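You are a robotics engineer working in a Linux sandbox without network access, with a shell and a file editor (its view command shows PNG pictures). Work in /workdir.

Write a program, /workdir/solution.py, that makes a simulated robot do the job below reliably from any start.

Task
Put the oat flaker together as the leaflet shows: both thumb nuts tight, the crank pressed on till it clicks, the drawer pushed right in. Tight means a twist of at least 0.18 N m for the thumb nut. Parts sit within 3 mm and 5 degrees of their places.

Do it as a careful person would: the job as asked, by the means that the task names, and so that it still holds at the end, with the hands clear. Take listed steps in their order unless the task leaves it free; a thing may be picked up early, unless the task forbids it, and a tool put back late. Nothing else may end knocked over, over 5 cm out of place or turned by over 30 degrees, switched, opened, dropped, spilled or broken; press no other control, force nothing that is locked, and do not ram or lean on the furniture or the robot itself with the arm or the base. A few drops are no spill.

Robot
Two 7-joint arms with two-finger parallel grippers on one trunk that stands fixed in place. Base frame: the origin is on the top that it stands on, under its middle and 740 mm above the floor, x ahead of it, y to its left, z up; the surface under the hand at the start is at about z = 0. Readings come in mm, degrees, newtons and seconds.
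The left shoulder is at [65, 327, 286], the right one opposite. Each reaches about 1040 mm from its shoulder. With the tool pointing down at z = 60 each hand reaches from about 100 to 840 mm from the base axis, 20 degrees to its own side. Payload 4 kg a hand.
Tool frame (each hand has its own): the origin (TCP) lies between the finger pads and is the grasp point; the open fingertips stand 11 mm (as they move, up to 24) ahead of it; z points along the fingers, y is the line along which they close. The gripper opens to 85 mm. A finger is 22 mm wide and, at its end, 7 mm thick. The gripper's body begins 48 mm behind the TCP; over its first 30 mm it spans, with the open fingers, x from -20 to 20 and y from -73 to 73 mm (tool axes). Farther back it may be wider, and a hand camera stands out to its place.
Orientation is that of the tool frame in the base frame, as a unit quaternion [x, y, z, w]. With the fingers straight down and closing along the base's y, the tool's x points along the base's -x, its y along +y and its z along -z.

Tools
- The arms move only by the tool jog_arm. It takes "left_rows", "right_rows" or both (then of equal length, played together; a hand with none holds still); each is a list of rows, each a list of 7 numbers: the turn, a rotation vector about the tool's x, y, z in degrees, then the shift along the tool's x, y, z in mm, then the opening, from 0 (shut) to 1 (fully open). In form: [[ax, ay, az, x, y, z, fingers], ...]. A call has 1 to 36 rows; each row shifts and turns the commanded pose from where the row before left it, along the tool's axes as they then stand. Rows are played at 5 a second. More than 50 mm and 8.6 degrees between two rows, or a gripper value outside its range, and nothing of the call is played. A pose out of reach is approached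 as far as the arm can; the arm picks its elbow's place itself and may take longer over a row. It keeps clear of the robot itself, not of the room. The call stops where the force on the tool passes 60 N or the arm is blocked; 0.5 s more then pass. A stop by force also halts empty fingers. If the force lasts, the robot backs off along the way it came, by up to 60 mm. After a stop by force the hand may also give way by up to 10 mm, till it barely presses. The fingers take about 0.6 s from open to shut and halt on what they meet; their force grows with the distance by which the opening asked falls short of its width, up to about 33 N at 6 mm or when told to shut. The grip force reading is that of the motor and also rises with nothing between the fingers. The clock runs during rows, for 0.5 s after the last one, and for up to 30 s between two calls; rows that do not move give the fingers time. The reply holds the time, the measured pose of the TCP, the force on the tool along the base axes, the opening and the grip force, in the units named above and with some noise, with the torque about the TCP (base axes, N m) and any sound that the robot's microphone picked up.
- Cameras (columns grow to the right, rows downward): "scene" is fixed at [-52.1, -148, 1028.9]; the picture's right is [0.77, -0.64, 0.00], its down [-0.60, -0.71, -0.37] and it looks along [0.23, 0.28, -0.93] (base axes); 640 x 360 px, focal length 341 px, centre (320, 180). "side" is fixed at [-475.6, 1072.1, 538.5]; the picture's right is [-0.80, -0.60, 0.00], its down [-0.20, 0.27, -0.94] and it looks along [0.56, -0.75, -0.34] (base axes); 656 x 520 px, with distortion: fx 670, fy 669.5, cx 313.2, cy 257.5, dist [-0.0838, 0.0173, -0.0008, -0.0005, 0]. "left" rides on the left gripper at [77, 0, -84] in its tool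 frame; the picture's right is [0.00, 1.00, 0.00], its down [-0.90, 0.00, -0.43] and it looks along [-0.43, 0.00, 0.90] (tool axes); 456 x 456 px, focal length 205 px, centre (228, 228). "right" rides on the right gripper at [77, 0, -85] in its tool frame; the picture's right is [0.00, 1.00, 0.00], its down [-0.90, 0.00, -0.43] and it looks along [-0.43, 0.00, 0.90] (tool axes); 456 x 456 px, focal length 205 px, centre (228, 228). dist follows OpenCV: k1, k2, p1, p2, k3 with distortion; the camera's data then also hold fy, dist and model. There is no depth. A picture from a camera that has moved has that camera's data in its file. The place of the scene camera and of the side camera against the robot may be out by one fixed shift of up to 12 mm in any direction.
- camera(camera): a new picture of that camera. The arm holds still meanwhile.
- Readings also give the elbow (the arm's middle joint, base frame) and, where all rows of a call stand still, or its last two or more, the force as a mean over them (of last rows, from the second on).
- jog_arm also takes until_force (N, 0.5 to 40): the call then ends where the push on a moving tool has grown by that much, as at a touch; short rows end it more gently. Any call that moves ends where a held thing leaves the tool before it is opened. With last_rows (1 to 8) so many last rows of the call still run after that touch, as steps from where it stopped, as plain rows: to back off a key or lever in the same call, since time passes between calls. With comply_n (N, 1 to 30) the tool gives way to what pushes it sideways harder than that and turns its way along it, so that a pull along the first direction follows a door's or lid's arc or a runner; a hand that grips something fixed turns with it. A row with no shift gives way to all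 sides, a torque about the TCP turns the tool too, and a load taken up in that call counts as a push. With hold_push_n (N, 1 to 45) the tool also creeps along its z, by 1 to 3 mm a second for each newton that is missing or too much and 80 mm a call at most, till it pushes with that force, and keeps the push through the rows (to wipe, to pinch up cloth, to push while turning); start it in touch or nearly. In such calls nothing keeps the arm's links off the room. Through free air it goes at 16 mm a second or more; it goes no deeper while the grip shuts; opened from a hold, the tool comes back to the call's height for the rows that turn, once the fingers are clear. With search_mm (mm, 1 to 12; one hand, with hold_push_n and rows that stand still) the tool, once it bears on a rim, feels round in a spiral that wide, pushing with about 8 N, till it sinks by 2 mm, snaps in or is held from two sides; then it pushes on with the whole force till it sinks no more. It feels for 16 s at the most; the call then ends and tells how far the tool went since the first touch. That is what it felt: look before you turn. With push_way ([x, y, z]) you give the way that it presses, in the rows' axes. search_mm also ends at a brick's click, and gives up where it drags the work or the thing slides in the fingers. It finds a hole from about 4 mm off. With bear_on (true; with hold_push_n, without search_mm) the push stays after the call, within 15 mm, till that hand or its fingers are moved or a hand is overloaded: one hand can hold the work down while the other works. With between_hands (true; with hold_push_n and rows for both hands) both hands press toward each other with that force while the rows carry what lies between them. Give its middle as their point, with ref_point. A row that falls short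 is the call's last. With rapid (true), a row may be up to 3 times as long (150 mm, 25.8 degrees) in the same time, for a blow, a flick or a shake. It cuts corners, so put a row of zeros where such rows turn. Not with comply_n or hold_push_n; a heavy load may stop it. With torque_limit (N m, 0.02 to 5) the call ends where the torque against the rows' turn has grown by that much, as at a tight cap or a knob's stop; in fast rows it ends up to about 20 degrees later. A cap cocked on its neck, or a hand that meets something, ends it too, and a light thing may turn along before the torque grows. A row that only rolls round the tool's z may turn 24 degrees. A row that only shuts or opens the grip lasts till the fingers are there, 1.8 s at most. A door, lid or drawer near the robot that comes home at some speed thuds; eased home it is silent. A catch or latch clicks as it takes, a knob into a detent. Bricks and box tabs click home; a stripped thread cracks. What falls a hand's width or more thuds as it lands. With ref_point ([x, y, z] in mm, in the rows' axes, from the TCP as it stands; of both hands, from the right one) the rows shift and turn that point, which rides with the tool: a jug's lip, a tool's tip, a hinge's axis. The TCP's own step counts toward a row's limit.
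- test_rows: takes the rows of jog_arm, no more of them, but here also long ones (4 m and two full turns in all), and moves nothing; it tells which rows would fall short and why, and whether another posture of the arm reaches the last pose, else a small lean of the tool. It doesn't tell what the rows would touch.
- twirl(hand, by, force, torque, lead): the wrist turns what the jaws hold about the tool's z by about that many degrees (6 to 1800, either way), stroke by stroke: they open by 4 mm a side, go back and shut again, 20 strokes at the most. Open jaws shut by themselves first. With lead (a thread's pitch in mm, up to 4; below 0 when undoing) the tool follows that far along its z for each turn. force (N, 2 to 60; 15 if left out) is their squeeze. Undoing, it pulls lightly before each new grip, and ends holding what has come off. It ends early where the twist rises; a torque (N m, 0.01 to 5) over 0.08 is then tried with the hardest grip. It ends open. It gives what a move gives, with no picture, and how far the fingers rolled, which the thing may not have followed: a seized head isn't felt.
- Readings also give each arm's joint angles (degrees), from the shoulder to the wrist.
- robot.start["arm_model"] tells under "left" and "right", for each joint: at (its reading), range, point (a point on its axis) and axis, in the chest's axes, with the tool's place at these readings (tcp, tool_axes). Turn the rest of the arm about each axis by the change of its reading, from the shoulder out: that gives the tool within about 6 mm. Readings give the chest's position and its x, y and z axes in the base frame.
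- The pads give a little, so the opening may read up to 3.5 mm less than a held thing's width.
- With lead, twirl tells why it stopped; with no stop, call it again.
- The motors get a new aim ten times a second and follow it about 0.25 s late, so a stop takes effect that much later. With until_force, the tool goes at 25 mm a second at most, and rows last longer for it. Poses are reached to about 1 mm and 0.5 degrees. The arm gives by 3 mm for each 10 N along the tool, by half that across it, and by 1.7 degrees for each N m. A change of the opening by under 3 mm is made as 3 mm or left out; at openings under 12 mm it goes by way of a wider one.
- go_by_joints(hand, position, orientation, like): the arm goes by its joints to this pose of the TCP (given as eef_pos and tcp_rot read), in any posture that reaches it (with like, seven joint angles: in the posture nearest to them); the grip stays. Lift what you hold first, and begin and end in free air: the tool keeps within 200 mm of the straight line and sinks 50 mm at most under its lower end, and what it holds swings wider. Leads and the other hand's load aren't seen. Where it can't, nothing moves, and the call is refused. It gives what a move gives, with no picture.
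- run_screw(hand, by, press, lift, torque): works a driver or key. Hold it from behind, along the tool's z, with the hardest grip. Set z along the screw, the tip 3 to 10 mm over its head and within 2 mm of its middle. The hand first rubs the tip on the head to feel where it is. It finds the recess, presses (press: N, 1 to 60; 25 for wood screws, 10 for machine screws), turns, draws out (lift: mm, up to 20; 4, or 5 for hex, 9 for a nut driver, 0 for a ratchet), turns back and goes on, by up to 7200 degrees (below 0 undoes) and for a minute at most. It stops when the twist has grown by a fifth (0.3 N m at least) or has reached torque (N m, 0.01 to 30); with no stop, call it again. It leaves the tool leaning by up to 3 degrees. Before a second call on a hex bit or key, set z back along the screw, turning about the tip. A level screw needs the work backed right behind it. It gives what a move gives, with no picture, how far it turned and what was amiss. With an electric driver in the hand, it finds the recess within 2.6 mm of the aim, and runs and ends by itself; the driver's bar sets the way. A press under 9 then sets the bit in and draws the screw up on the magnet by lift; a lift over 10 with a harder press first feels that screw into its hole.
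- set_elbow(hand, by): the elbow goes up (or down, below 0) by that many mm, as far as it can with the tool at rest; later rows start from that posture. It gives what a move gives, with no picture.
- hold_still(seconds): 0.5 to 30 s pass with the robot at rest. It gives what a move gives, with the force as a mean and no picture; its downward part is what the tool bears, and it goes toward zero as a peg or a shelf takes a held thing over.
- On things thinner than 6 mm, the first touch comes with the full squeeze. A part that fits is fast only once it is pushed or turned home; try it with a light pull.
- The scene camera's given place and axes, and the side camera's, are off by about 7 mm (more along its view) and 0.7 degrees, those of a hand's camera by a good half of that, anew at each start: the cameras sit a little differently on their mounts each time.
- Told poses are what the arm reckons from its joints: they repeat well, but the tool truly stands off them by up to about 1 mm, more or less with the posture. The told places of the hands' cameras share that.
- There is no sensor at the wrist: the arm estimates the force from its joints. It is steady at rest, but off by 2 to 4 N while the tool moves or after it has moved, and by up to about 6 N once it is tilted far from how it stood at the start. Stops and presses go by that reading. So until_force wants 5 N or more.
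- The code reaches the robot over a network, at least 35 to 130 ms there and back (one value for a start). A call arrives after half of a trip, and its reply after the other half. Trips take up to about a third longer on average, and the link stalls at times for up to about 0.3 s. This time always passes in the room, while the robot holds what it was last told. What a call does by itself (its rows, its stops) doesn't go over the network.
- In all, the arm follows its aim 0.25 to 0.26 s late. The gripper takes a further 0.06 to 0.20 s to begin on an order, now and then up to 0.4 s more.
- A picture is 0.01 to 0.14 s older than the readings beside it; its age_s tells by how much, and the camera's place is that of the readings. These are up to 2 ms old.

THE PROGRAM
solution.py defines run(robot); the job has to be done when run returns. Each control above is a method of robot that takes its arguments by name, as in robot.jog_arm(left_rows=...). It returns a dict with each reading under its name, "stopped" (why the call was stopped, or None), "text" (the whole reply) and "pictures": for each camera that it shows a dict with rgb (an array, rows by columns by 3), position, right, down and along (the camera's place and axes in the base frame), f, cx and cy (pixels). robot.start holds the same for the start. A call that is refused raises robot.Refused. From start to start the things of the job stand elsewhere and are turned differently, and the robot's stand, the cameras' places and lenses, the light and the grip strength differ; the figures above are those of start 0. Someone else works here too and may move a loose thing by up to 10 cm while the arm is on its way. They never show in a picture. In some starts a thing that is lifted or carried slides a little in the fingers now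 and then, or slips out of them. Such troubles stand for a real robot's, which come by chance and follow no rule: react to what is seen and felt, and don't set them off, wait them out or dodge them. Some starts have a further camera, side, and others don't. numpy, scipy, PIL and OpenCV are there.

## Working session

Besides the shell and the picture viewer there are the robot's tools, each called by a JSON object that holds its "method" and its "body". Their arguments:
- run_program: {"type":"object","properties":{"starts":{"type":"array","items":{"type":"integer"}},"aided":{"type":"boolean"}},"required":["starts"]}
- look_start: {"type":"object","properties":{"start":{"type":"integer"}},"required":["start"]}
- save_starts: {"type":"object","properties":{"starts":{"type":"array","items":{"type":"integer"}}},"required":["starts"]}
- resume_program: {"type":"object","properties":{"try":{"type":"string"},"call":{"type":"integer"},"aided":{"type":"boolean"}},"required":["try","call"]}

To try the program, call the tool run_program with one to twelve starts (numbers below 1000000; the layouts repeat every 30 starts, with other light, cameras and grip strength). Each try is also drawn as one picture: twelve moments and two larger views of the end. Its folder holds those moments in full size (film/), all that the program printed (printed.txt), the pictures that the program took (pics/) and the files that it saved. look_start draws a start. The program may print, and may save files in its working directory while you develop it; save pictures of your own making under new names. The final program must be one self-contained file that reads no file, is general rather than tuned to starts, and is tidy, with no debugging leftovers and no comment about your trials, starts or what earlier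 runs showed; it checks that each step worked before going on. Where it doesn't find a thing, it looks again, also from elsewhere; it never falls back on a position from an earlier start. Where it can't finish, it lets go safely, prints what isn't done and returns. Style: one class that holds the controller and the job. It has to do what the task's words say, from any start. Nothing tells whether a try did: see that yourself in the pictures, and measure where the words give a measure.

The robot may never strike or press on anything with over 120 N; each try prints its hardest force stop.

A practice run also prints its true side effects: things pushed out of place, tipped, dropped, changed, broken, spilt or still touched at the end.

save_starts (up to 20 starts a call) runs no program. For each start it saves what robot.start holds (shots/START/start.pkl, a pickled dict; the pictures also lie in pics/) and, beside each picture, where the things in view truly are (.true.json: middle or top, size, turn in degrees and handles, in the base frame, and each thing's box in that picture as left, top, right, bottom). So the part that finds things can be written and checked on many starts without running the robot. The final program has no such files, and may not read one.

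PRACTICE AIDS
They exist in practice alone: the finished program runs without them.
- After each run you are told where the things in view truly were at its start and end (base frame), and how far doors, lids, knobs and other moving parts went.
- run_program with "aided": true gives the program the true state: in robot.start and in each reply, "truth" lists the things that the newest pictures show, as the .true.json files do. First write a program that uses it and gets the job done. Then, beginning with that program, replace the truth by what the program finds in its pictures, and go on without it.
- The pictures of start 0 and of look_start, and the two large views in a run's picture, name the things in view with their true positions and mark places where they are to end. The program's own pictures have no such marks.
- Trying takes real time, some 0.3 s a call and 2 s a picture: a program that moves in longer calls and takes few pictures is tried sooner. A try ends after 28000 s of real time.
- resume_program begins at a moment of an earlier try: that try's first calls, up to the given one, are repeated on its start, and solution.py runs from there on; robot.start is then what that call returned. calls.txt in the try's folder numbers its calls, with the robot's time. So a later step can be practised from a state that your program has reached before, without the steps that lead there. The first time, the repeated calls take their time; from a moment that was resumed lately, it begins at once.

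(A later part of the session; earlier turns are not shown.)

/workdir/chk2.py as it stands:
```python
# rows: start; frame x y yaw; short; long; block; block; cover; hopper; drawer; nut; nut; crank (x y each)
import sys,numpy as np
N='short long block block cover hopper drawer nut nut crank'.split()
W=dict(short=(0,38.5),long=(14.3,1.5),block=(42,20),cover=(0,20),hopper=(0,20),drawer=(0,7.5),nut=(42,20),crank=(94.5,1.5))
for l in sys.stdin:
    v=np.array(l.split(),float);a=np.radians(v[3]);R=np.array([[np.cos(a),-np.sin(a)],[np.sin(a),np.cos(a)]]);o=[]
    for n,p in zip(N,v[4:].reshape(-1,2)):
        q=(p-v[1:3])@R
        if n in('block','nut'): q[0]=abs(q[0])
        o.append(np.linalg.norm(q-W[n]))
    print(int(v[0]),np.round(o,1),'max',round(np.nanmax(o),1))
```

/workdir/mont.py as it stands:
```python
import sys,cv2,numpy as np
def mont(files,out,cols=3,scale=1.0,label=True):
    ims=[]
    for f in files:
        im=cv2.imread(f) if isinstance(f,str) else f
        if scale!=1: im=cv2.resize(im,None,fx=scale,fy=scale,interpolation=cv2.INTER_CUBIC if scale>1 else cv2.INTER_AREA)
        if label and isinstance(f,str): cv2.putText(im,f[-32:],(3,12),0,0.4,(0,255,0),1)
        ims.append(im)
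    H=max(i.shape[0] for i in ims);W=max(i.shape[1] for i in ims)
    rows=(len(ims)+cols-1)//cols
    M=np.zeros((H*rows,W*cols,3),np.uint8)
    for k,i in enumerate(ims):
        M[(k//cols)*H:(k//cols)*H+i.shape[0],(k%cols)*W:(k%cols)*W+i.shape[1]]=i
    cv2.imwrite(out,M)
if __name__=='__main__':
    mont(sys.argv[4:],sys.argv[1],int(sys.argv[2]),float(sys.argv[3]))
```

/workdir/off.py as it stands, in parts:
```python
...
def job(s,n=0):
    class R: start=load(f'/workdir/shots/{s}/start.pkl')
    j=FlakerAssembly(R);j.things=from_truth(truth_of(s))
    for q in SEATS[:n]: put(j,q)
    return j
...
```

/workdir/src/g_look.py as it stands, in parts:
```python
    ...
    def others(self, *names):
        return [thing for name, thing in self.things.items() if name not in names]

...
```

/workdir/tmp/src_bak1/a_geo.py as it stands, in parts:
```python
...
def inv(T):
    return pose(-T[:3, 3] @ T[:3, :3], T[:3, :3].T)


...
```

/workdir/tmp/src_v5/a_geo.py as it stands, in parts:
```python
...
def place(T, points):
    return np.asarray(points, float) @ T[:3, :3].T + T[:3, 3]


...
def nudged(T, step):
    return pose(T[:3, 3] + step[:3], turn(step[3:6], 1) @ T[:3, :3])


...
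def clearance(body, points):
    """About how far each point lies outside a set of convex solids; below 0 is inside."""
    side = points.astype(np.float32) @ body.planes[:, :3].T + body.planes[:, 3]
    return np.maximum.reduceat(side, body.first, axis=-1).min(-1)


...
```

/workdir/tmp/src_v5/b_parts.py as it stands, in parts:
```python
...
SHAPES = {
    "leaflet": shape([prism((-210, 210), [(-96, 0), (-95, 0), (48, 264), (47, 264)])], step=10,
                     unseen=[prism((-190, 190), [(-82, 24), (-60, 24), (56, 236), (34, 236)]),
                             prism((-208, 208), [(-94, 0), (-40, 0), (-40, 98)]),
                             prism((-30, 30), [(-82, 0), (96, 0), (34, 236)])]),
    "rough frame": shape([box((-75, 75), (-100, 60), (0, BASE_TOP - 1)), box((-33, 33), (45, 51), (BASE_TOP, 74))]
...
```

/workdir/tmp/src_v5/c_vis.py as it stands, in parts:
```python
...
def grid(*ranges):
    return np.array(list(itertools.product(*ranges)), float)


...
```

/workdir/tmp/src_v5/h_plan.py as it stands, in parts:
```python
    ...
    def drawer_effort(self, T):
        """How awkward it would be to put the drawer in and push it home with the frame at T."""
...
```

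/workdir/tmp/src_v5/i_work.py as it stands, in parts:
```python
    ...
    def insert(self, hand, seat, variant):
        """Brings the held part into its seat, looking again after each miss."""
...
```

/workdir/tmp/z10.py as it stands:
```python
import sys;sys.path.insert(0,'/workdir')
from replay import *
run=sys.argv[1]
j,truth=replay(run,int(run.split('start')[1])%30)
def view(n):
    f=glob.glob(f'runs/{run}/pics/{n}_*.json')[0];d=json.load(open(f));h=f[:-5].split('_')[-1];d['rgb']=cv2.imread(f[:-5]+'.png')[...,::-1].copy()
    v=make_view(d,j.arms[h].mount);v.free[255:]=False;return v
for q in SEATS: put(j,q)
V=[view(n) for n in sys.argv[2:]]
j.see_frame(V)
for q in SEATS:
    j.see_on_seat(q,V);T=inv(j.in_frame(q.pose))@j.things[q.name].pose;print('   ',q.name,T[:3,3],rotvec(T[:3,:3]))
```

{"method": "run_program", "body": {"starts": [290,291,292,293,294,295,296,297,298,299], "aided": false}}

```text
start 290: the program ran to its end; ended at 1401 s after 555 calls; force stops 0; side effects: none; picture: runs/050_start290/film.png
truly, at the start (base frame, mm): oat flaker frame middle [247.0, 284.0, 78.0], turned -73.0 degrees; short roller middle [276.0, 566.0, 28.0], turned 5.0 degrees; long roller middle [218.0, 546.0, 28.0], turned 5.0 degrees; bearing block middle [106.0, 482.0, 15.0], turned -171.0 degrees; bearing block middle [315.0, 458.0, 23.0], turned 32.0 degrees; roller cover middle [156.0, 545.0, 21.0], turned -85.0 degrees; oat hopper middle [7.0, -123.0, 39.0], turned -157.0 degrees; oat drawer middle [205.0, -173.0, 31.0], turned -175.0 degrees; thumb nut middle [190.0, -64.0, 17.0], turned -85.0 degrees; thumb nut middle [250.0, -59.0, 17.0], turned -85.0 degrees; flaker crank middle [305.0, -168.0, 19.0], turned -91.0 degrees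; arepa press middle [255.0, 1066.0, 180.0], turned -85.0 degrees; dish cloth middle [18.0, 1017.0, 162.0], its own corners [[-65.0, 1079.0, 161.0], [-64.0, 1076.0, 163.0], [87.0, 1089.0, 162.0], [86.0, 1090.0, 161.0]], 52% lying open; roller board middle [221.0, 516.0, 16.0], turned -85.0 degrees; hopper board middle [256.0, -134.0, 9.0], turned -85.0 degrees
truly, at the end (base frame, mm): oat flaker frame middle [257.0, 278.0, 78.0], turned -59.0 degrees; short roller middle [291.0, 297.0, 100.0], turned 31.0 degrees; long roller middle [265.0, 268.0, 100.0], turned -149.0 degrees; bearing block middle [296.0, 252.0, 119.0], turned 121.0 degrees; bearing block middle [253.0, 323.0, 119.0], turned -59.0 degrees; roller cover middle [275.0, 288.0, 137.0], turned 121.0 degrees; oat hopper middle [274.0, 288.0, 171.0], turned -164.0 degrees; oat drawer middle [264.0, 281.0, 37.0], turned -59.0 degrees; thumb nut middle [296.0, 252.0, 148.0], turned -41.0 degrees; thumb nut middle [253.0, 324.0, 148.0], turned -132.0 degrees; flaker crank middle [304.0, 197.0, 70.0], turned 31.0 degrees; oat flaker leaflet middle [483.0, 468.0, 133.0], turned -76.0 degrees; roller board middle [219.0, 516.0, 16.0], turned -85.0 degrees
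The oat flaker is assembled.

start 291: the program ran to its end; ended at 1190 s after 467 calls; force stops 0; side effects: none; picture: runs/050_start291/film.png
truly, at the start (base frame, mm): oat flaker frame middle [265.0, 190.0, 78.0], turned -75.0 degrees; short roller middle [293.0, 476.0, 28.0], turned 7.0 degrees; long roller middle [236.0, 455.0, 28.0], turned 7.0 degrees; bearing block middle [202.0, 341.0, 23.0], turned -83.0 degrees; bearing block middle [369.0, 526.0, 15.0], turned 175.0 degrees; roller cover middle [174.0, 452.0, 21.0], turned -83.0 degrees; oat hopper middle [242.0, 18.0, 39.0], turned -92.0 degrees; oat drawer middle [217.0, -268.0, 31.0], turned -176.0 degrees; thumb nut middle [205.0, -158.0, 17.0], turned -86.0 degrees; thumb nut middle [265.0, -154.0, 17.0], turned -86.0 degrees; flaker crank middle [318.0, -264.0, 19.0], turned -92.0 degrees; oat flaker leaflet middle [536.0, 376.0, 133.0], turned -84.0 degrees; roller board middle [240.0, 424.0, 16.0], turned -83.0 degrees; hopper board middle [270.0, -229.0, 9.0], turned -86.0 degrees
truly, at the end (base frame, mm): oat flaker frame middle [265.0, 191.0, 78.0], turned -75.0 degrees; short roller middle [302.0, 199.0, 100.0], turned 15.0 degrees; long roller middle [270.0, 178.0, 100.0], turned -165.0 degrees; bearing block middle [274.0, 236.0, 119.0], turned -73.0 degrees; bearing block middle [295.0, 155.0, 119.0], turned 104.0 degrees; roller cover middle [285.0, 195.0, 137.0], turned 105.0 degrees; oat hopper middle [285.0, 195.0, 171.0], turned -51.0 degrees; oat drawer middle [272.0, 192.0, 37.0], turned -75.0 degrees; thumb nut middle [295.0, 155.0, 148.0], turned -150.0 degrees; thumb nut middle [274.0, 236.0, 148.0], turned -143.0 degrees; flaker crank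 middle [289.0, 100.0, 70.0], turned 15.0 degrees; roller board middle [239.0, 424.0, 16.0], turned -83.0 degrees
truly, parts that move: arepa press lid turns from 0 (shut) to 110 (open) degrees: 110 at the start, 110 to 110 on the way, 110 at the end
The oat flaker is assembled.

start 292: the program ran to its end; ended at 1306 s after 553 calls; force stops 0; side effects: none; picture: runs/050_start292/film.png
truly, at the start (base frame, mm): oat flaker frame middle [260.0, 81.0, 78.0], turned -72.0 degrees; short roller middle [319.0, 355.0, 28.0], turned 1.0 degrees; long roller middle [260.0, 340.0, 28.0], turned 1.0 degrees; bearing block middle [215.0, 230.0, 23.0], turned -89.0 degrees; bearing block middle [374.0, 222.0, 19.0], turned -94.0 degrees; roller cover middle [198.0, 343.0, 21.0], turned -89.0 degrees; oat hopper middle [489.0, -50.0, 39.0], turned 72.0 degrees; oat drawer middle [198.0, -377.0, 31.0], turned -179.0 degrees; thumb nut middle [191.0, -267.0, 17.0], turned -89.0 degrees; thumb nut middle [251.0, -266.0, 17.0], turned -89.0 degrees; flaker crank middle [299.0, -378.0, 19.0], turned -94.0 degrees; oat flaker leaflet middle [546.0, 245.0, 133.0], turned -86.0 degrees; hopper board middle [252.0, -341.0, 9.0], turned -89.0 degrees; roller board middle [261.0, 309.0, 16.0], turned -89.0 degrees
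truly, at the end (base frame, mm): oat flaker frame middle [276.0, 78.0, 78.0], turned -62.0 degrees; short roller middle [310.0, 95.0, 100.0], turned 28.0 degrees; long roller middle [283.0, 68.0, 100.0], turned -152.0 degrees; bearing block middle [273.0, 125.0, 119.0], turned -62.0 degrees; bearing block middle [313.0, 51.0, 119.0], turned -63.0 degrees; roller cover middle [294.0, 87.0, 137.0], turned -62.0 degrees; oat hopper middle [294.0, 87.0, 171.0], turned 100.0 degrees; oat drawer middle [283.0, 81.0, 37.0], turned -62.0 degrees; thumb nut middle [274.0, 125.0, 148.0], turned -102.0 degrees; thumb nut middle [313.0, 51.0, 148.0], turned -15.0 degrees; flaker crank middle [321.0, -4.0, 70.0], turned 28.0 degrees; arepa press middle [332.0, 855.0, 180.0], turned -89.0 degrees
Setback with the drawer: the drawer is not where it was
The oat flaker is assembled.

start 293: the program ran to its end; ended at 1254 s after 531 calls; force stops 0; side effects: none; picture: runs/050_start293/film.png
truly, at the start (base frame, mm): oat flaker frame middle [252.0, 59.0, 78.0], turned -98.0 degrees; short roller middle [303.0, 334.0, 28.0], turned 5.0 degrees; long roller middle [245.0, 315.0, 28.0], turned 5.0 degrees; bearing block middle [207.0, 203.0, 23.0], turned -85.0 degrees; bearing block middle [382.0, 39.0, 15.0], turned -170.0 degrees; roller cover middle [183.0, 314.0, 21.0], turned -85.0 degrees; oat hopper middle [508.0, -162.0, 39.0], turned -158.0 degrees; oat drawer middle [230.0, -404.0, 31.0], turned -175.0 degrees; thumb nut middle [216.0, -295.0, 17.0], turned -85.0 degrees; thumb nut middle [275.0, -290.0, 17.0], turned -85.0 degrees; flaker crank middle [331.0, -399.0, 19.0], turned -91.0 degrees; oat flaker leaflet middle [538.0, 221.0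, 133.0], turned -87.0 degrees; hopper board middle [282.0, -365.0, 9.0], turned -85.0 degrees; roller board middle [248.0, 285.0, 16.0], turned -85.0 degrees
truly, at the end (base frame, mm): oat flaker frame middle [254.0, 65.0, 78.0], turned -106.0 degrees; short roller middle [292.0, 56.0, 100.0], turned -16.0 degrees; long roller middle [252.0, 52.0, 100.0], turned 164.0 degrees; bearing block middle [285.0, 101.0, 119.0], turned -106.0 degrees; bearing block middle [262.0, 20.0, 119.0], turned -106.0 degrees; roller cover middle [273.0, 60.0, 137.0], turned -106.0 degrees; oat hopper middle [273.0, 60.0, 171.0], turned -148.0 degrees; oat drawer middle [262.0, 64.0, 37.0], turned -106.0 degrees; thumb nut middle [262.0, 19.0, 148.0], turned -118.0 degrees; thumb nut middle [285.0, 100.0, 148.0], turned 9.0 degrees; flaker crank middle [228.0, -24.0, 70.0], turned -16.0 degrees; arepa press middle [284.0, 835.0, 180.0], turned -85.0 degrees; dish cloth middle [46.0, 786.0, 162.0], its own corners [[-36.0, 849.0, 161.0], [-35.0, 846.0, 163.0], [115.0, 858.0, 162.0], [114.0, 859.0, 161.0]], 52% lying open
The oat flaker is assembled.

start 294: the program ran to its end; ended at 1174 s after 483 calls; force stops 0; side effects: none; picture: runs/050_start294/film.png
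truly, at the start (base frame, mm): oat flaker frame middle [368.0, 111.0, 78.0], turned -100.0 degrees; short roller middle [405.0, 374.0, 28.0], turned -4.0 degrees; long roller middle [344.0, 364.0, 28.0], turned -4.0 degrees; bearing block middle [290.0, 259.0, 23.0], turned -94.0 degrees; bearing block middle [453.0, 317.0, 15.0], turned -177.0 degrees; roller cover middle [284.0, 372.0, 21.0], turned -94.0 degrees; oat hopper middle [339.0, -36.0, 39.0], turned -17.0 degrees; oat drawer middle [217.0, -341.0, 31.0], turned 178.0 degrees; thumb nut middle [216.0, -231.0, 17.0], turned -92.0 degrees; thumb nut middle [276.0, -233.0, 17.0], turned -92.0 degrees; flaker crank middle [317.0, -348.0, 19.0], turned -98.0 degrees; oat flaker leaflet middle [610.0, 200.0, 133.0], turned -93.0 degrees; roller board middle [343.0, 333.0, 16.0], turned -94.0 degrees; hopper board middle [273.0, -308.0, 9.0], turned -92.0 degrees
truly, at the end (base frame, mm): oat flaker frame middle [368.0, 112.0, 78.0], turned -100.0 degrees; short roller middle [406.0, 105.0, 100.0], turned -10.0 degrees; long roller middle [368.0, 99.0, 100.0], turned 170.0 degrees; bearing block middle [381.0, 66.0, 119.0], turned -100.0 degrees; bearing block middle [395.0, 149.0, 119.0], turned 80.0 degrees; roller cover middle [388.0, 109.0, 137.0], turned -100.0 degrees; oat hopper middle [388.0, 108.0, 171.0], turned 30.0 degrees; oat drawer middle [376.0, 109.0, 37.0], turned -100.0 degrees; thumb nut middle [395.0, 150.0, 148.0], turned 3.0 degrees; thumb nut middle [381.0, 67.0, 148.0], turned -34.0 degrees; flaker crank middle [352.0, 20.0, 70.0], turned -10.0 degrees; arepa press middle [462.0, 871.0, 180.0], turned -94.0 degrees
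The oat flaker is assembled.

start 295: the program ran to its end; ended at 1248 s after 503 calls; force stops 0; side effects: none; picture: runs/050_start295/film.png
truly, at the start (base frame, mm): oat flaker frame middle [305.0, 201.0, 78.0], turned -79.0 degrees; short roller middle [311.0, 459.0, 28.0], turned 1.0 degrees; long roller middle [251.0, 443.0, 28.0], turned 1.0 degrees; bearing block middle [375.0, 452.0, 15.0], turned 22.0 degrees; bearing block middle [335.0, 347.0, 23.0], turned 109.0 degrees; roller cover middle [190.0, 446.0, 21.0], turned -89.0 degrees; oat hopper middle [242.0, 11.0, 39.0], turned -104.0 degrees; oat drawer middle [191.0, -261.0, 31.0], turned -176.0 degrees; thumb nut middle [178.0, -152.0, 17.0], turned -86.0 degrees; thumb nut middle [238.0, -148.0, 17.0], turned -86.0 degrees; flaker crank middle [292.0, -257.0, 19.0], turned -92.0 degrees; oat flaker leaflet middle [535.0, 284.0, 133.0], turned -91.0 degrees; roller board middle [253.0, 413.0, 16.0], turned -89.0 degrees; hopper board middle [243.0, -222.0, 9.0], turned -86.0 degrees
truly, at the end (base frame, mm): oat flaker frame middle [306.0, 202.0, 78.0], turned -79.0 degrees; short roller middle [343.0, 209.0, 100.0], turned 11.0 degrees; long roller middle [309.0, 189.0, 100.0], turned -169.0 degrees; bearing block middle [318.0, 246.0, 119.0], turned -79.0 degrees; bearing block middle [333.0, 164.0, 119.0], turned 100.0 degrees; roller cover middle [326.0, 205.0, 137.0], turned 101.0 degrees; oat hopper middle [325.0, 206.0, 171.0], turned -63.0 degrees; oat drawer middle [313.0, 203.0, 37.0], turned -79.0 degrees; thumb nut middle [333.0, 164.0, 148.0], turned -32.0 degrees; thumb nut middle [317.0, 247.0, 148.0], turned 0.0 degrees; flaker crank middle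 [325.0, 110.0, 70.0], turned 11.0 degrees; roller board middle [251.0, 413.0, 16.0], turned -88.0 degrees
truly, parts that move: arepa press lid turns from 0 (shut) to 110 (open) degrees: 110 at the start, 110 to 110 on the way, 110 at the end
Setback with the hopper: the hopper is not where it was
Setback with the crank: the crank is not where it was
The oat flaker is assembled.

start 296: the program ran to its end; ended at 1140 s after 465 calls; force stops 0; side effects: none; picture: runs/050_start296/film.png
truly, at the start (base frame, mm): oat flaker frame middle [313.0, 161.0, 78.0], turned -102.0 degrees; short roller middle [350.0, 444.0, 28.0], turned 3.0 degrees; long roller middle [290.0, 426.0, 28.0], turned 3.0 degrees; bearing block middle [250.0, 316.0, 23.0], turned -87.0 degrees; bearing block middle [453.0, 192.0, 15.0], turned 168.0 degrees; roller cover middle [229.0, 428.0, 21.0], turned -87.0 degrees; oat hopper middle [498.0, -36.0, 39.0], turned -14.0 degrees; oat drawer middle [286.0, -301.0, 31.0], turned -176.0 degrees; thumb nut middle [273.0, -191.0, 17.0], turned -86.0 degrees; thumb nut middle [333.0, -187.0, 17.0], turned -86.0 degrees; flaker crank middle [387.0, -296.0, 19.0], turned -91.0 degrees; oat flaker leaflet middle [595.0, 330.0, 133.0], turned -87.0 degrees; roller board middle [293.0, 396.0, 16.0], turned -87.0 degrees; hopper board middle [338.0, -262.0, 9.0], turned -86.0 degrees
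truly, at the end (base frame, mm): oat flaker frame middle [314.0, 162.0, 78.0], turned -101.0 degrees; short roller middle [351.0, 155.0, 100.0], turned -11.0 degrees; long roller middle [313.0, 149.0, 100.0], turned 169.0 degrees; bearing block middle [326.0, 117.0, 119.0], turned -101.0 degrees; bearing block middle [342.0, 199.0, 119.0], turned 79.0 degrees; roller cover middle [333.0, 158.0, 137.0], turned -101.0 degrees; oat hopper middle [333.0, 157.0, 171.0], turned 35.0 degrees; oat drawer middle [321.0, 160.0, 37.0], turned -101.0 degrees; thumb nut middle [342.0, 199.0, 148.0], turned 8.0 degrees; thumb nut middle [325.0, 117.0, 148.0], turned -24.0 degrees; flaker crank middle [296.0, 70.0, 70.0], turned -11.0 degrees; roller board middle [292.0, 396.0, 16.0], turned -87.0 degrees; arepa press middle [354.0, 937.0, 180.0], turned -86.0 degrees
The oat flaker is assembled.

start 297: the program ran to its end; ended at 1293 s after 563 calls; force stops 0; side effects: none; picture: runs/050_start297/film.png
truly, at the start (base frame, mm): oat flaker frame middle [228.0, 260.0, 78.0], turned -110.0 degrees; short roller middle [260.0, 540.0, 28.0], turned -7.0 degrees; long roller middle [199.0, 533.0, 28.0], turned -7.0 degrees; bearing block middle [194.0, 95.0, 15.0], turned 115.0 degrees; bearing block middle [284.0, 406.0, 23.0], turned 175.0 degrees; roller cover middle [139.0, 545.0, 21.0], turned -97.0 degrees; oat hopper middle [272.0, 10.0, 39.0], turned 7.0 degrees; oat drawer middle [89.0, -179.0, 31.0], turned 174.0 degrees; thumb nut middle [96.0, -69.0, 17.0], turned -96.0 degrees; thumb nut middle [155.0, -76.0, 17.0], turned -96.0 degrees; flaker crank middle [189.0, -193.0, 19.0], turned -102.0 degrees; oat flaker leaflet middle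 [478.0, 336.0, 133.0], turned -91.0 degrees; roller board middle [196.0, 503.0, 16.0], turned -97.0 degrees; hopper board middle [147.0, -150.0, 9.0], turned -96.0 degrees
truly, at the end (base frame, mm): oat flaker frame middle [261.0, 220.0, 78.0], turned -83.0 degrees; short roller middle [299.0, 224.0, 100.0], turned -173.0 degrees; long roller middle [264.0, 208.0, 100.0], turned -173.0 degrees; bearing block middle [276.0, 264.0, 119.0], turned 97.0 degrees; bearing block middle [285.0, 181.0, 119.0], turned 97.0 degrees; roller cover middle [281.0, 223.0, 137.0], turned 97.0 degrees; oat hopper middle [281.0, 222.0, 171.0], turned 18.0 degrees; oat drawer middle [268.0, 221.0, 37.0], turned -83.0 degrees; thumb nut middle [275.0, 265.0, 148.0], turned -105.0 degrees; thumb nut middle [286.0, 181.0, 148.0], turned -167.0 degrees; flaker crank middle [272.0, 128.0, 70.0], turned 7.0 degrees; roller board middle [196.0, 503.0, 16.0], turned -97.0 degrees; oat flaker leaflet middle [478.0, 336.0, 133.0], turned -91.0 degrees
Setback with the hopper: the hopper is not where it was
The oat flaker is assembled.

start 298: the program ran to its end; ended at 1193 s after 482 calls; force stops 0; side effects: none; picture: runs/050_start298/film.png
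truly, at the start (base frame, mm): oat flaker frame middle [311.0, 66.0, 78.0], turned -103.0 degrees; short roller middle [393.0, 341.0, 28.0], turned -5.0 degrees; long roller middle [332.0, 332.0, 28.0], turned -5.0 degrees; bearing block middle [276.0, 227.0, 23.0], turned -95.0 degrees; bearing block middle [370.0, 219.0, 23.0], turned -95.0 degrees; roller cover middle [271.0, 341.0, 21.0], turned -95.0 degrees; oat hopper middle [456.0, -103.0, 39.0], turned 104.0 degrees; oat drawer middle [237.0, -396.0, 31.0], turned -180.0 degrees; thumb nut middle [231.0, -287.0, 17.0], turned -90.0 degrees; thumb nut middle [291.0, -286.0, 17.0], turned -90.0 degrees; flaker crank middle [338.0, -399.0, 19.0], turned -95.0 degrees; oat flaker leaflet middle [606.0, 210.0, 133.0], turned -94.0 degrees; roller board middle [330.0, 301.0, 16.0], turned -95.0 degrees; hopper board middle [291.0, -361.0, 9.0], turned -90.0 degrees
truly, at the end (base frame, mm): oat flaker frame middle [312.0, 67.0, 78.0], turned -103.0 degrees; short roller middle [350.0, 58.0, 100.0], turned -12.0 degrees; long roller middle [311.0, 53.0, 100.0], turned 167.0 degrees; bearing block middle [323.0, 21.0, 119.0], turned -103.0 degrees; bearing block middle [341.0, 103.0, 119.0], turned -103.0 degrees; roller cover middle [332.0, 63.0, 137.0], turned -103.0 degrees; oat hopper middle [333.0, 62.0, 171.0], turned 152.0 degrees; oat drawer middle [319.0, 64.0, 37.0], turned -103.0 degrees; thumb nut middle [323.0, 21.0, 148.0], turned -119.0 degrees; thumb nut middle [341.0, 103.0, 148.0], turned 0.0 degrees; flaker crank middle [291.0, -25.0, 70.0], turned -13.0 degrees
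The oat flaker is assembled.

start 299: the program ran to its end; ended at 1167 s after 469 calls; force stops 0; side effects: none; picture: runs/050_start299/film.png
truly, at the start (base frame, mm): oat flaker frame middle [304.0, 133.0, 78.0], turned -95.0 degrees; short roller middle [353.0, 408.0, 28.0], turned 0.0 degrees; long roller middle [293.0, 395.0, 28.0], turned 0.0 degrees; bearing block middle [246.0, 286.0, 23.0], turned -90.0 degrees; bearing block middle [328.0, 295.0, 23.0], turned 110.0 degrees; roller cover middle [232.0, 399.0, 21.0], turned -90.0 degrees; oat hopper middle [520.0, -47.0, 39.0], turned 177.0 degrees; oat drawer middle [257.0, -329.0, 31.0], turned -179.0 degrees; thumb nut middle [250.0, -219.0, 17.0], turned -89.0 degrees; thumb nut middle [310.0, -218.0, 17.0], turned -89.0 degrees; flaker crank middle [358.0, -330.0, 19.0], turned -95.0 degrees; oat flaker leaflet middle [568.0, 225.0, 133.0], turned -91.0 degrees; hopper board middle [311.0, -293.0, 9.0], turned -89.0 degrees; roller board middle [293.0, 364.0, 16.0], turned -90.0 degrees
truly, at the end (base frame, mm): oat flaker frame middle [305.0, 134.0, 78.0], turned -95.0 degrees; short roller middle [343.0, 131.0, 100.0], turned -4.0 degrees; long roller middle [305.0, 121.0, 100.0], turned 175.0 degrees; bearing block middle [328.0, 174.0, 119.0], turned -94.0 degrees; bearing block middle [321.0, 91.0, 119.0], turned 86.0 degrees; roller cover middle [325.0, 133.0, 137.0], turned -95.0 degrees; oat hopper middle [325.0, 132.0, 171.0], turned -127.0 degrees; oat drawer middle [312.0, 133.0, 37.0], turned -94.0 degrees; thumb nut middle [328.0, 174.0, 148.0], turned 12.0 degrees; thumb nut middle [321.0, 91.0, 148.0], turned -20.0 degrees; flaker crank middle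 [297.0, 41.0, 70.0], turned -5.0 degrees; arepa press middle [395.0, 903.0, 180.0], turned -89.0 degrees; roller board middle [293.0, 364.0, 16.0], turned -90.0 degrees
The oat flaker is assembled.
```

```bash
cd /workdir; python chk2.py <<'E'
290 257 278 -59 291 297 265 268 296 252 253 323 275 288 274 288 264 281 296 252 253 324 304 197
291 265 191 -75 302 199 270 178 274 236 295 155 285 195 285 195 272 192 295 155 274 236 289 100
292 276 78 -62 310 95 283 68 273 125 313 51 294 87 294 87 283 81 274 125 313 51 321 -4
293 254 65 -106 292 56 252 52 285 101 262 20 273 60 273 60 262 64 262 19 285 100 228 -24
294 368 112 -100 406 105 368 99 381 66 395 149 388 109 388 108 376 109 395 150 381 67 352 20
295 306 202 -79 343 209 309 189 318 246 333 164 326 205 325 206 313 203 333 164 317 247 325 110
296 314 162 -101 351 155 313 149 326 117 342 199 333 158 333 157 321 160 342 199 325 117 296 70
297 261 220 -83 299 224 264 208 276 264 285 181 281 223 281 222 268 221 275 265 286 181 272 128
298 312 67 -103 350 58 311 53 323 21 341 103 332 63 333 62 319 64 323 21 341 103 291 -25
299 305 134 -95 343 131 305 121 328 174 321 91 325 133 325 132 312 133 328 174 321 91 297 41
E
cat off.py | head -40; ls tmp/z*.py; python -c "
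import numpy as np;print(np.hypot(261-228,220-260))"
```

```text
290 [1.3 1.6 0.4 1.4 0.9 0.3 1.  0.4 0.6 3.1] max 3.1
291 [2.  0.5 0.9 0.6 1.4 1.4 1.  0.6 0.9 1.9] max 2.0
292 [1.1 2.2 1.1 0.8 0.5 0.5 0.6 0.5 0.8 1. ] max 2.2
293 [1.9 1.3 1.2 1.  0.6 0.6 1.3 0.4 0.2 2.6] max 2.6
294 [0.3 1.7 1.3 0.9 0.6 0.6 1.8 0.1 0.6 1.7] max 1.8
295 [0.9 1.4 1.1 0.9 0.9 0.7 0.6 0.9 0.6 0.7] max 1.4
296 [0.9 1.3 0.4 0.5 0.7 1.3 0.7 0.5 0.6 1.8] max 1.8
297 [0.7 2.  0.3 1.  0.6 0.5 0.5 1.1 0.3 2.6] max 2.6
298 [0.6 0.8 1.1 0.4 0.7 1.6 1.3 1.1 0.4 1.3] max 1.6
299 [0.5 1.4 0.6 0.6 0.7 0.3 0.6 0.6 0.6 1.8] max 1.8
# offline job object on a saved layout
from bundle import *
import json
exec(compile(''.join(open(f).read() for f in sorted(glob.glob('/workdir/src/[f-i]_*.py'))),'f_job','exec'));exec(open('/workdir/tail_common.py').read())
def truth_of(s):
    out=[]
    for f in sorted(glob.glob(f'/workdir/shots/{s}/pics/*.true.json')):
        d=json.load(open(f));d=d if isinstance(d,list) else d['things']
        for t in d:
            if 'centre' in t and not any(t['name']==o['name'] and t['centre']==o['centre'] for o in out): out.append(t)
    return out
def job(s,n=0):
    class R: start=load(f'/workdir/shots/{s}/start.pkl')
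    j=FlakerAssembly(R);j.things=from_truth(truth_of(s))
    for q in SEATS[:n]: put(j,q)
    return j
def put(j,q): j.things[q.name]=Rec(kind=q.kind,pose=j.in_frame(q.pose));j.fitted.append(q.name)
tmp/z.py
tmp/z10.py
tmp/z11.py
tmp/z12.py
tmp/z2.py
tmp/z3.py
tmp/z4.py
tmp/z5.py
tmp/z6.py
tmp/z7.py
tmp/z8.py
tmp/z9.py
51.85556864985669
```

View /workdir/runs/050_start297/film.png

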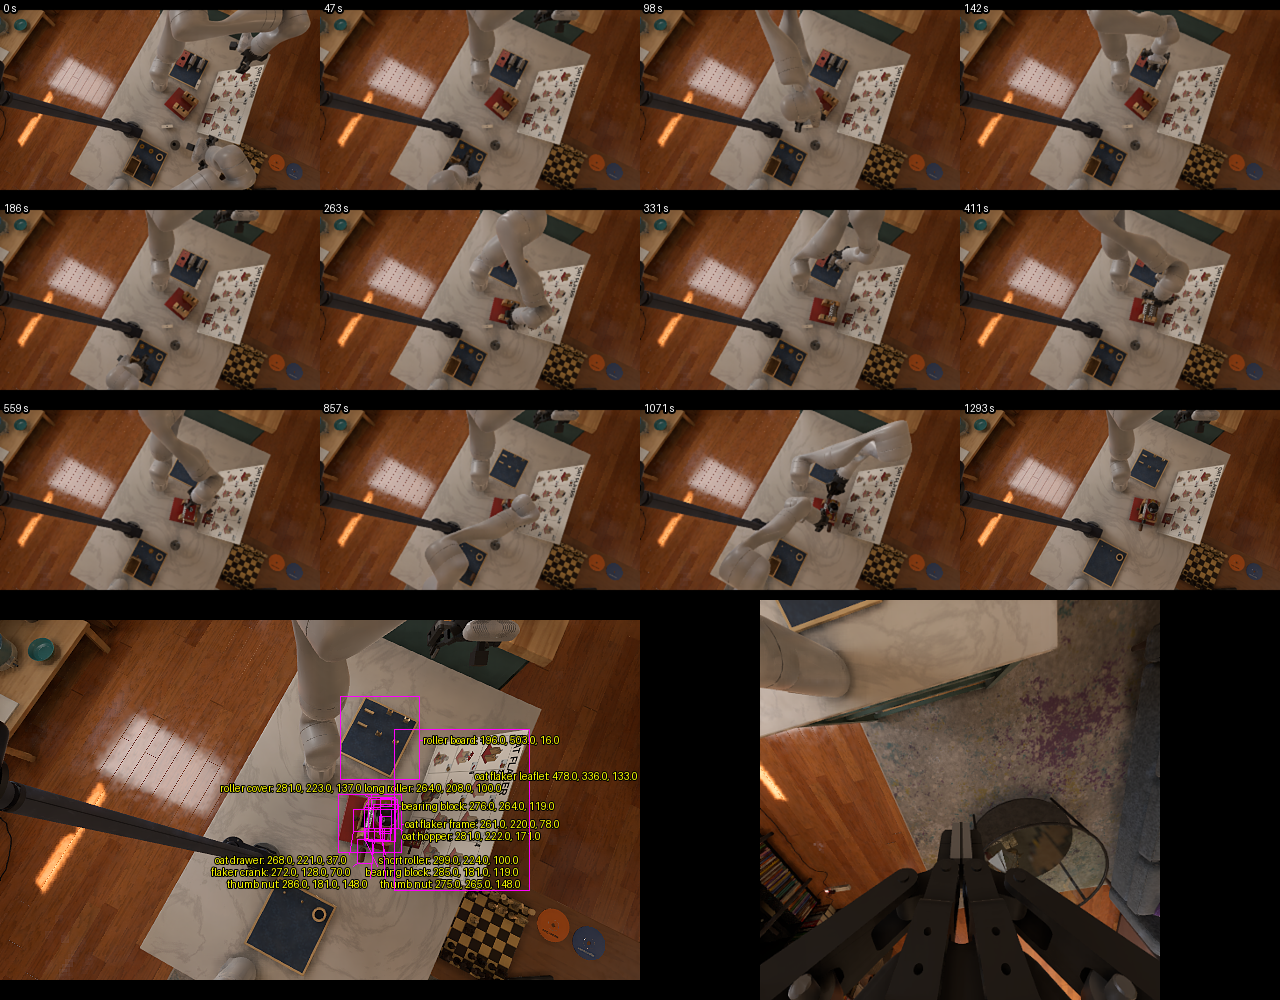

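```bash
cd /workdir && cat > tmp/z13.py <<'E'
import sys;sys.path.insert(0,'/workdir')
from off import *
j=job(27);start=j.things['frame'].pose
def spare(T):
    points = SHAPES["rough frame"].points
    return np.array([clearance(SHAPES[t.kind].body, place(inv(t.pose) @ T, points)).min() for t in j.others("frame")])
wanted=np.minimum(spare(start)-1,15);print(dict(zip([n for n in j.things if n!='frame'],spare(start).round())))
out=[]
for step in grid(range(0,61,5),range(-60,11,5),[0],[0],[0],(-27,-18,0,9,18,22,27)):
    goal=nudged(start,step);d=np.linalg.norm(place(goal,(0,-20,0))-place(start,(0,-20,0)));d0=np.linalg.norm(step[:2])
    if max(d,d0)>56: continue
    cr=np.max(wanted-spare(goal),initial=0)
    if cr>=9: continue
    e=j.drawer_effort(goal)
    if np.isfinite(e): out.append((round(e,1),round(d),round(d0),round(cr,1),step[[0,1,5]].tolist()))
for lim in (56,48,45,42,38):
    print(lim);[print('  ',o) for o in sorted(o for o in out if max(o[1:3])<=lim)[:5]]
E
time python tmp/z13.py; grep -n "def nudged" -A5 src/a_geo.py; grep -n "def middle" -A4 src/*.py
```

```text
{'short roller': np.float32(141.0), 'long roller': np.float32(113.0), 'left block': np.float32(44.0), 'right block': np.float32(38.0), 'cover': np.float32(124.0), 'hopper': np.float32(116.0), 'drawer': np.float32(302.0), 'left nut': np.float32(264.0), 'right nut': np.float32(250.0), 'crank': np.float32(329.0), 'leaflet': np.float32(47.0), 'roller board': np.float32(36.0), 'hopper board': np.float32(214.0)}
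56
   (np.float64(1.8), 55, 50, np.float32(0.0), [40.0, -30.0, 27.0])
   (np.float64(1.8), 56, 51, np.float32(0.0), [45.0, -25.0, 27.0])
   (np.float64(1.9), 52, 46, np.float32(0.0), [35.0, -30.0, 27.0])
   (np.float64(1.9), 56, 49, np.float32(0.0), [35.0, -35.0, 27.0])
   (np.float64(2.0), 50, 43, np.float32(0.0), [25.0, -35.0, 27.0])
48
   (np.float64(2.5), 48, 40, np.float32(0.0), [20.0, -35.0, 27.0])
   (np.float64(2.8), 48, 43, np.float32(0.0), [35.0, -25.0, 27.0])
   (np.float64(3.1), 46, 39, np.float32(0.0), [25.0, -30.0, 27.0])
   (np.float64(3.2), 46, 38, np.float32(0.0), [15.0, -35.0, 27.0])
   (np.float64(3.6), 45, 39, np.float32(0.0), [30.0, -25.0, 27.0])
45
   (np.float64(3.6), 45, 39, np.float32(0.0), [30.0, -25.0, 27.0])
   (np.float64(3.8), 45, 36, np.float32(0.0), [10.0, -35.0, 27.0])
   (np.float64(3.9), 44, 36, np.float32(0.0), [20.0, -30.0, 27.0])
   (np.float64(4.1), 45, 40, np.float32(0.0), [35.0, -20.0, 27.0])
42
38
56:def nudged(T, step):
57-    return pose(T[:3, 3] + step[:3], turn(step[3:6], 1) @ T[:3, :3])
58-
59-
60-def apart(A, B):
61-    step = gap(A, B)
src/b_parts.py:108:def middle(kind, T):
src/b_parts.py-109-    return place(T, SHAPES[kind].middle)
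src/b_parts.py-110-
src/b_parts.py-111-
src/b_parts.py-112-def radius(kind):
real	0m22.996s
user	0m44.270s
sys	0m0.092s
```

```bash
cd /workdir && head -5 dev.py; for s in 290 293 297; do P=$(ls runs/050_start$s/pics/*.png | xargs -n1 basename | sort -n | tail -5 | head -4 | cut -d_ -f1 | tr '\n' ' '); echo $s $P; python tmp/z10.py 050_start$s $P 2>&1 | tail -21 | grep -v "  seat"; done
```

```text
import sys,glob,pickle,time
for f in sorted(glob.glob('/workdir/src/[a-e]_*.py')): exec(compile(open(f).read(),f,'exec'))
from mont import mont
np.set_printoptions(precision=2,suppress=True,linewidth=170)
def load(f): return pickle.load(open(f,'rb'))
290 581 588 591 594
  frame [ 4.3   0.67  0.2  -0.06 -0.07  4.32] 0.18 1133 
    short roller [0. 0. 0.] [-0. -0.  0.]
    long roller [0. 0. 0.] [-0. -0.  0.]
    left block [-0. -0.  0.] [-0. -0.  0.]
    right block [ 0. -0.  0.] [-0. -0.  0.]
    cover [ 0. -0.  0.] [-0. -0.  0.]
    left nut [-0.  0.  0.] [-0. -0.  0.]
    right nut [0. 0. 0.] [-0. -0.  0.]
    hopper [0. 0. 0.] [-0. -0.  0.]
    crank [-0.  0.  0.] [-0. -0.  0.]
    drawer [0. 0. 0.] [-0. -0.  0.]
293 560 563 566 569
  frame [ 2.28  3.14  0.08 -0.06  0.04 -8.08] 0.68 1189 
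    short roller [-1.95  0.44  1.29] [-0.    0.15  0.04]
    long roller [-1.32  0.28 -0.89] [-0.   -0.11 -0.31]
    left block [-0.94  0.03  0.51] [-0.18  0.12 -0.66]
    right block [-0.43 -0.47  0.83] [-0.26 -0.14  0.  ]
    cover [ 0.16 -0.27 -0.99] [-1.82  0.16  0.04]
    left nut [-0.01  0.04 -0.11] [-1.57  0.62 -0.01]
    right nut [-0.    0.02 -0.29] [-1.1  -0.38 -0.01]
    hopper [ 0.37  0.05 -0.33] [0.14 0.15 0.  ]
    crank [-0.8   0.13 -0.25] [-2.5  -0.07 -2.89]
    drawer [ 0.01 -0.11  0.05] [-0.36 -0.79  0.1 ]
297 587 590 593 600
  frame [-0.24  0.88 -0.15 -0.03  0.06 -0.54] 0.1 1298 
    short roller [0. 0. 0.] [-0. -0. -0.]
    long roller [-0.  0.  0.] [-0. -0. -0.]
    left block [-0.  0.  0.] [-0. -0. -0.]
    right block [-0.  0.  0.] [-0. -0. -0.]
    cover [ 0.  0. -0.] [-0. -0. -0.]
    left nut [0. 0. 0.] [-0. -0. -0.]
    right nut [0. 0. 0.] [-0. -0. -0.]
    hopper [0. 0. 0.] [-0. -0. -0.]
    crank [0. 0. 0.] [-0. -0. -0.]
    drawer [0. 0. 0.] [-0. -0. -0.]
```

```bash
cd /workdir && sed -e 's#^for q in SEATS: put(j,q)#import os\nif "F" in os.environ:\n    x,y,a=map(float,os.environ["F"].split());j.things["frame"].pose=pose((x,y,0),turn(Z,a))@pose((0,20,0))\nfor q in SEATS: put(j,q)#' tmp/z10.py > tmp/z14.py; for a in "290 257 278 -59" "297 261 220 -83"; do set -- $a; P=$(ls runs/050_start$1/pics/*.png | xargs -n1 basename | sort -n | tail -5 | head -4 | cut -d_ -f1 | tr '\n' ' '); (F="$2 $3 $4" python tmp/z14.py 050_start$1 $P 2>&1 | tail -21 | grep -v "  seat" > tmp/o$1.txt) & done; wait; cat tmp/o290.txt tmp/o297.txt
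```

```text
  frame [-0.19 -0.65  0.43  0.11  0.01 -0.37] 0.63 1189 
    short roller [ 0.83  0.89 -0.81] [ 0.    0.18 -0.45]
    long roller [-0.86  1.7   6.31] [ 0.   -0.14  0.12]
    left block [ 0.27  0.23 -0.19] [ 0.12  0.11 -0.08]
    right block [ 0.05  0.89 -0.4 ] [-0.21  0.04 -0.37]
    cover [ 0.25  0.17 -1.2 ] [ 1.35 -0.45  0.18]
    left nut [ 0.02  0.   -0.77] [0.26 0.67 0.  ]
    right nut [ 0.05 -0.03  1.2 ] [ 0.74  0.24 -0.01]
    hopper [-0.35  0.23 -0.89] [ 0.13 -0.05 -0.  ]
    crank [-1.73  0.98  0.68] [-5.45  0.47  0.02]
    drawer [ 0.83  0.02 -0.38] [-0.53  0.27 -0.17]
  frame [-0.43  0.61 -0.17  0.08 -0.03 -0.07] 0.65 1130 
    short roller [ 1.45  0.39 -0.19] [ 0.    0.05 -0.76]
    long roller [-1.52  0.4  -1.04] [ 0.    0.04 -0.34]
    left block [ 0.04 -0.12  0.02] [ 0.27  0.36 -0.08]
    right block [-0.14 -0.35  0.14] [-0.38 -0.24  0.01]
    cover [0.94 0.91 3.89] [ 0.67 -0.93  0.06]
    left nut [-0.02  0.07  0.16] [-2.02 -0.01 -0.  ]
    right nut [0.04 0.02 0.81] [-0.56  1.19  0.  ]
    hopper [-0.21  0.65 -0.47] [-0.15  0.41  0.  ]
    crank [-1.03  0.63 -0.94] [-1.49 -0.53 -1.91]
    drawer [ 0.42 -1.04  2.13] [-0.44  0.17 -0.07]
```

```bash
cd /workdir && grep -n "def crank" -A14 src/b_parts.py; grep -n "HUB_LENGTH" src/*; grep -n '"crank"' src/b_parts.py | cut -c1-170; grep -n "def fingertip" -A4 src/*.py;  grep -n "def gripper_solids" -A18 src/*.py
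```

```text
src/b_parts.py:6:BOARD_TOP, HUB_LENGTH = 8.0, 21.25
src/b_parts.py:70:    "crank": shape([box((17.25, HUB_LENGTH), (-6.1, 6.1), (-65.7, 0))],
src/b_parts.py:71:                   [((0, 0, 0), X, [(0, 10.85), (HUB_LENGTH, 10.85)]),
src/i_work.py:307:        touch = self.plan_push("right", place(self.things[seat.name].pose, HUB_LENGTH * X), way)[1]
70:    "crank": shape([box((17.25, HUB_LENGTH), (-6.1, 6.1), (-65.7, 0))],
99:    "crank": [rest(X, 90), rest(X, -90), rest(Y, -72.5, rank=1)],
238:    if kind == "crank":
259:            hub_out_of_sight = for_fitting and kind == "crank" and tool[:3, 0] @ T[:3, 2] < 0
285:    seat("crank", "crank", (62, -SLOT_Y, AXLE_HEIGHT), 17, way=-X, room=4.5, feel=3, hands=("right",)),
302:    if kind == "crank":
src/b_parts.py:138:def fingertip(opening):
src/b_parts.py-139-    """How far the fingertips stand ahead of the TCP."""
src/b_parts.py-140-    return np.sqrt(57.15 ** 2 - (min(opening, 85.0) / 2 - 5) ** 2) - 32.5
src/b_parts.py-141-
src/b_parts.py-142-
src/b_parts.py:143:def gripper_solids(opening):
src/b_parts.py-144-    """Pads, knuckles and links of both fingers, then palm, body, wrist and camera (tool frame)."""
src/b_parts.py-145-    half, tip = opening / 2, fingertip(opening)
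src/b_parts.py-146-    solids = []
src/b_parts.py-147-    for s in (-1, 1):
src/b_parts.py-148-        for width, corners in (
src/b_parts.py-149-                (11, [(half, tip), (half + 7, tip), (half + 9.5, tip - 20), (half + 12, tip - 38), (half, tip - 38)]),
src/b_parts.py-150-                (14, [(half + 1, tip - 38), (half + 16, tip - 34), (half + 31, tip - 48), (half + 1, tip - 52)]),
src/b_parts.py-151-                (20, [(half + 2, tip - 46), (half + 31, tip - 46), (half / 2.5 + 56, -70), (8, -84), (5, -70)])):
src/b_parts.py-152-            solids.append(prism((-width, width), [(s * y, z) for y, z in corners]))
src/b_parts.py-153-    return solids + [box((-20, 20), (-38, 38), (-80, -48)), box((-38, 38), (-42, 42), (-145, -72)),
src/b_parts.py-154-                     box((-48, 75), (-48, 48), (-200, -145)), box((38, 100), (-24, 24), (-118, -74))]
src/b_parts.py-155-
src/b_parts.py-156-
src/b_parts.py-157-def skin(solids, spacing):
src/b_parts.py-158-    """Points all over the solids' edges and face diagonals."""
src/b_parts.py-159-    points = []
src/b_parts.py-160-    for corners in solids:
src/b_parts.py-161-        for a, b in itertools.combinations(corners, 2):
```

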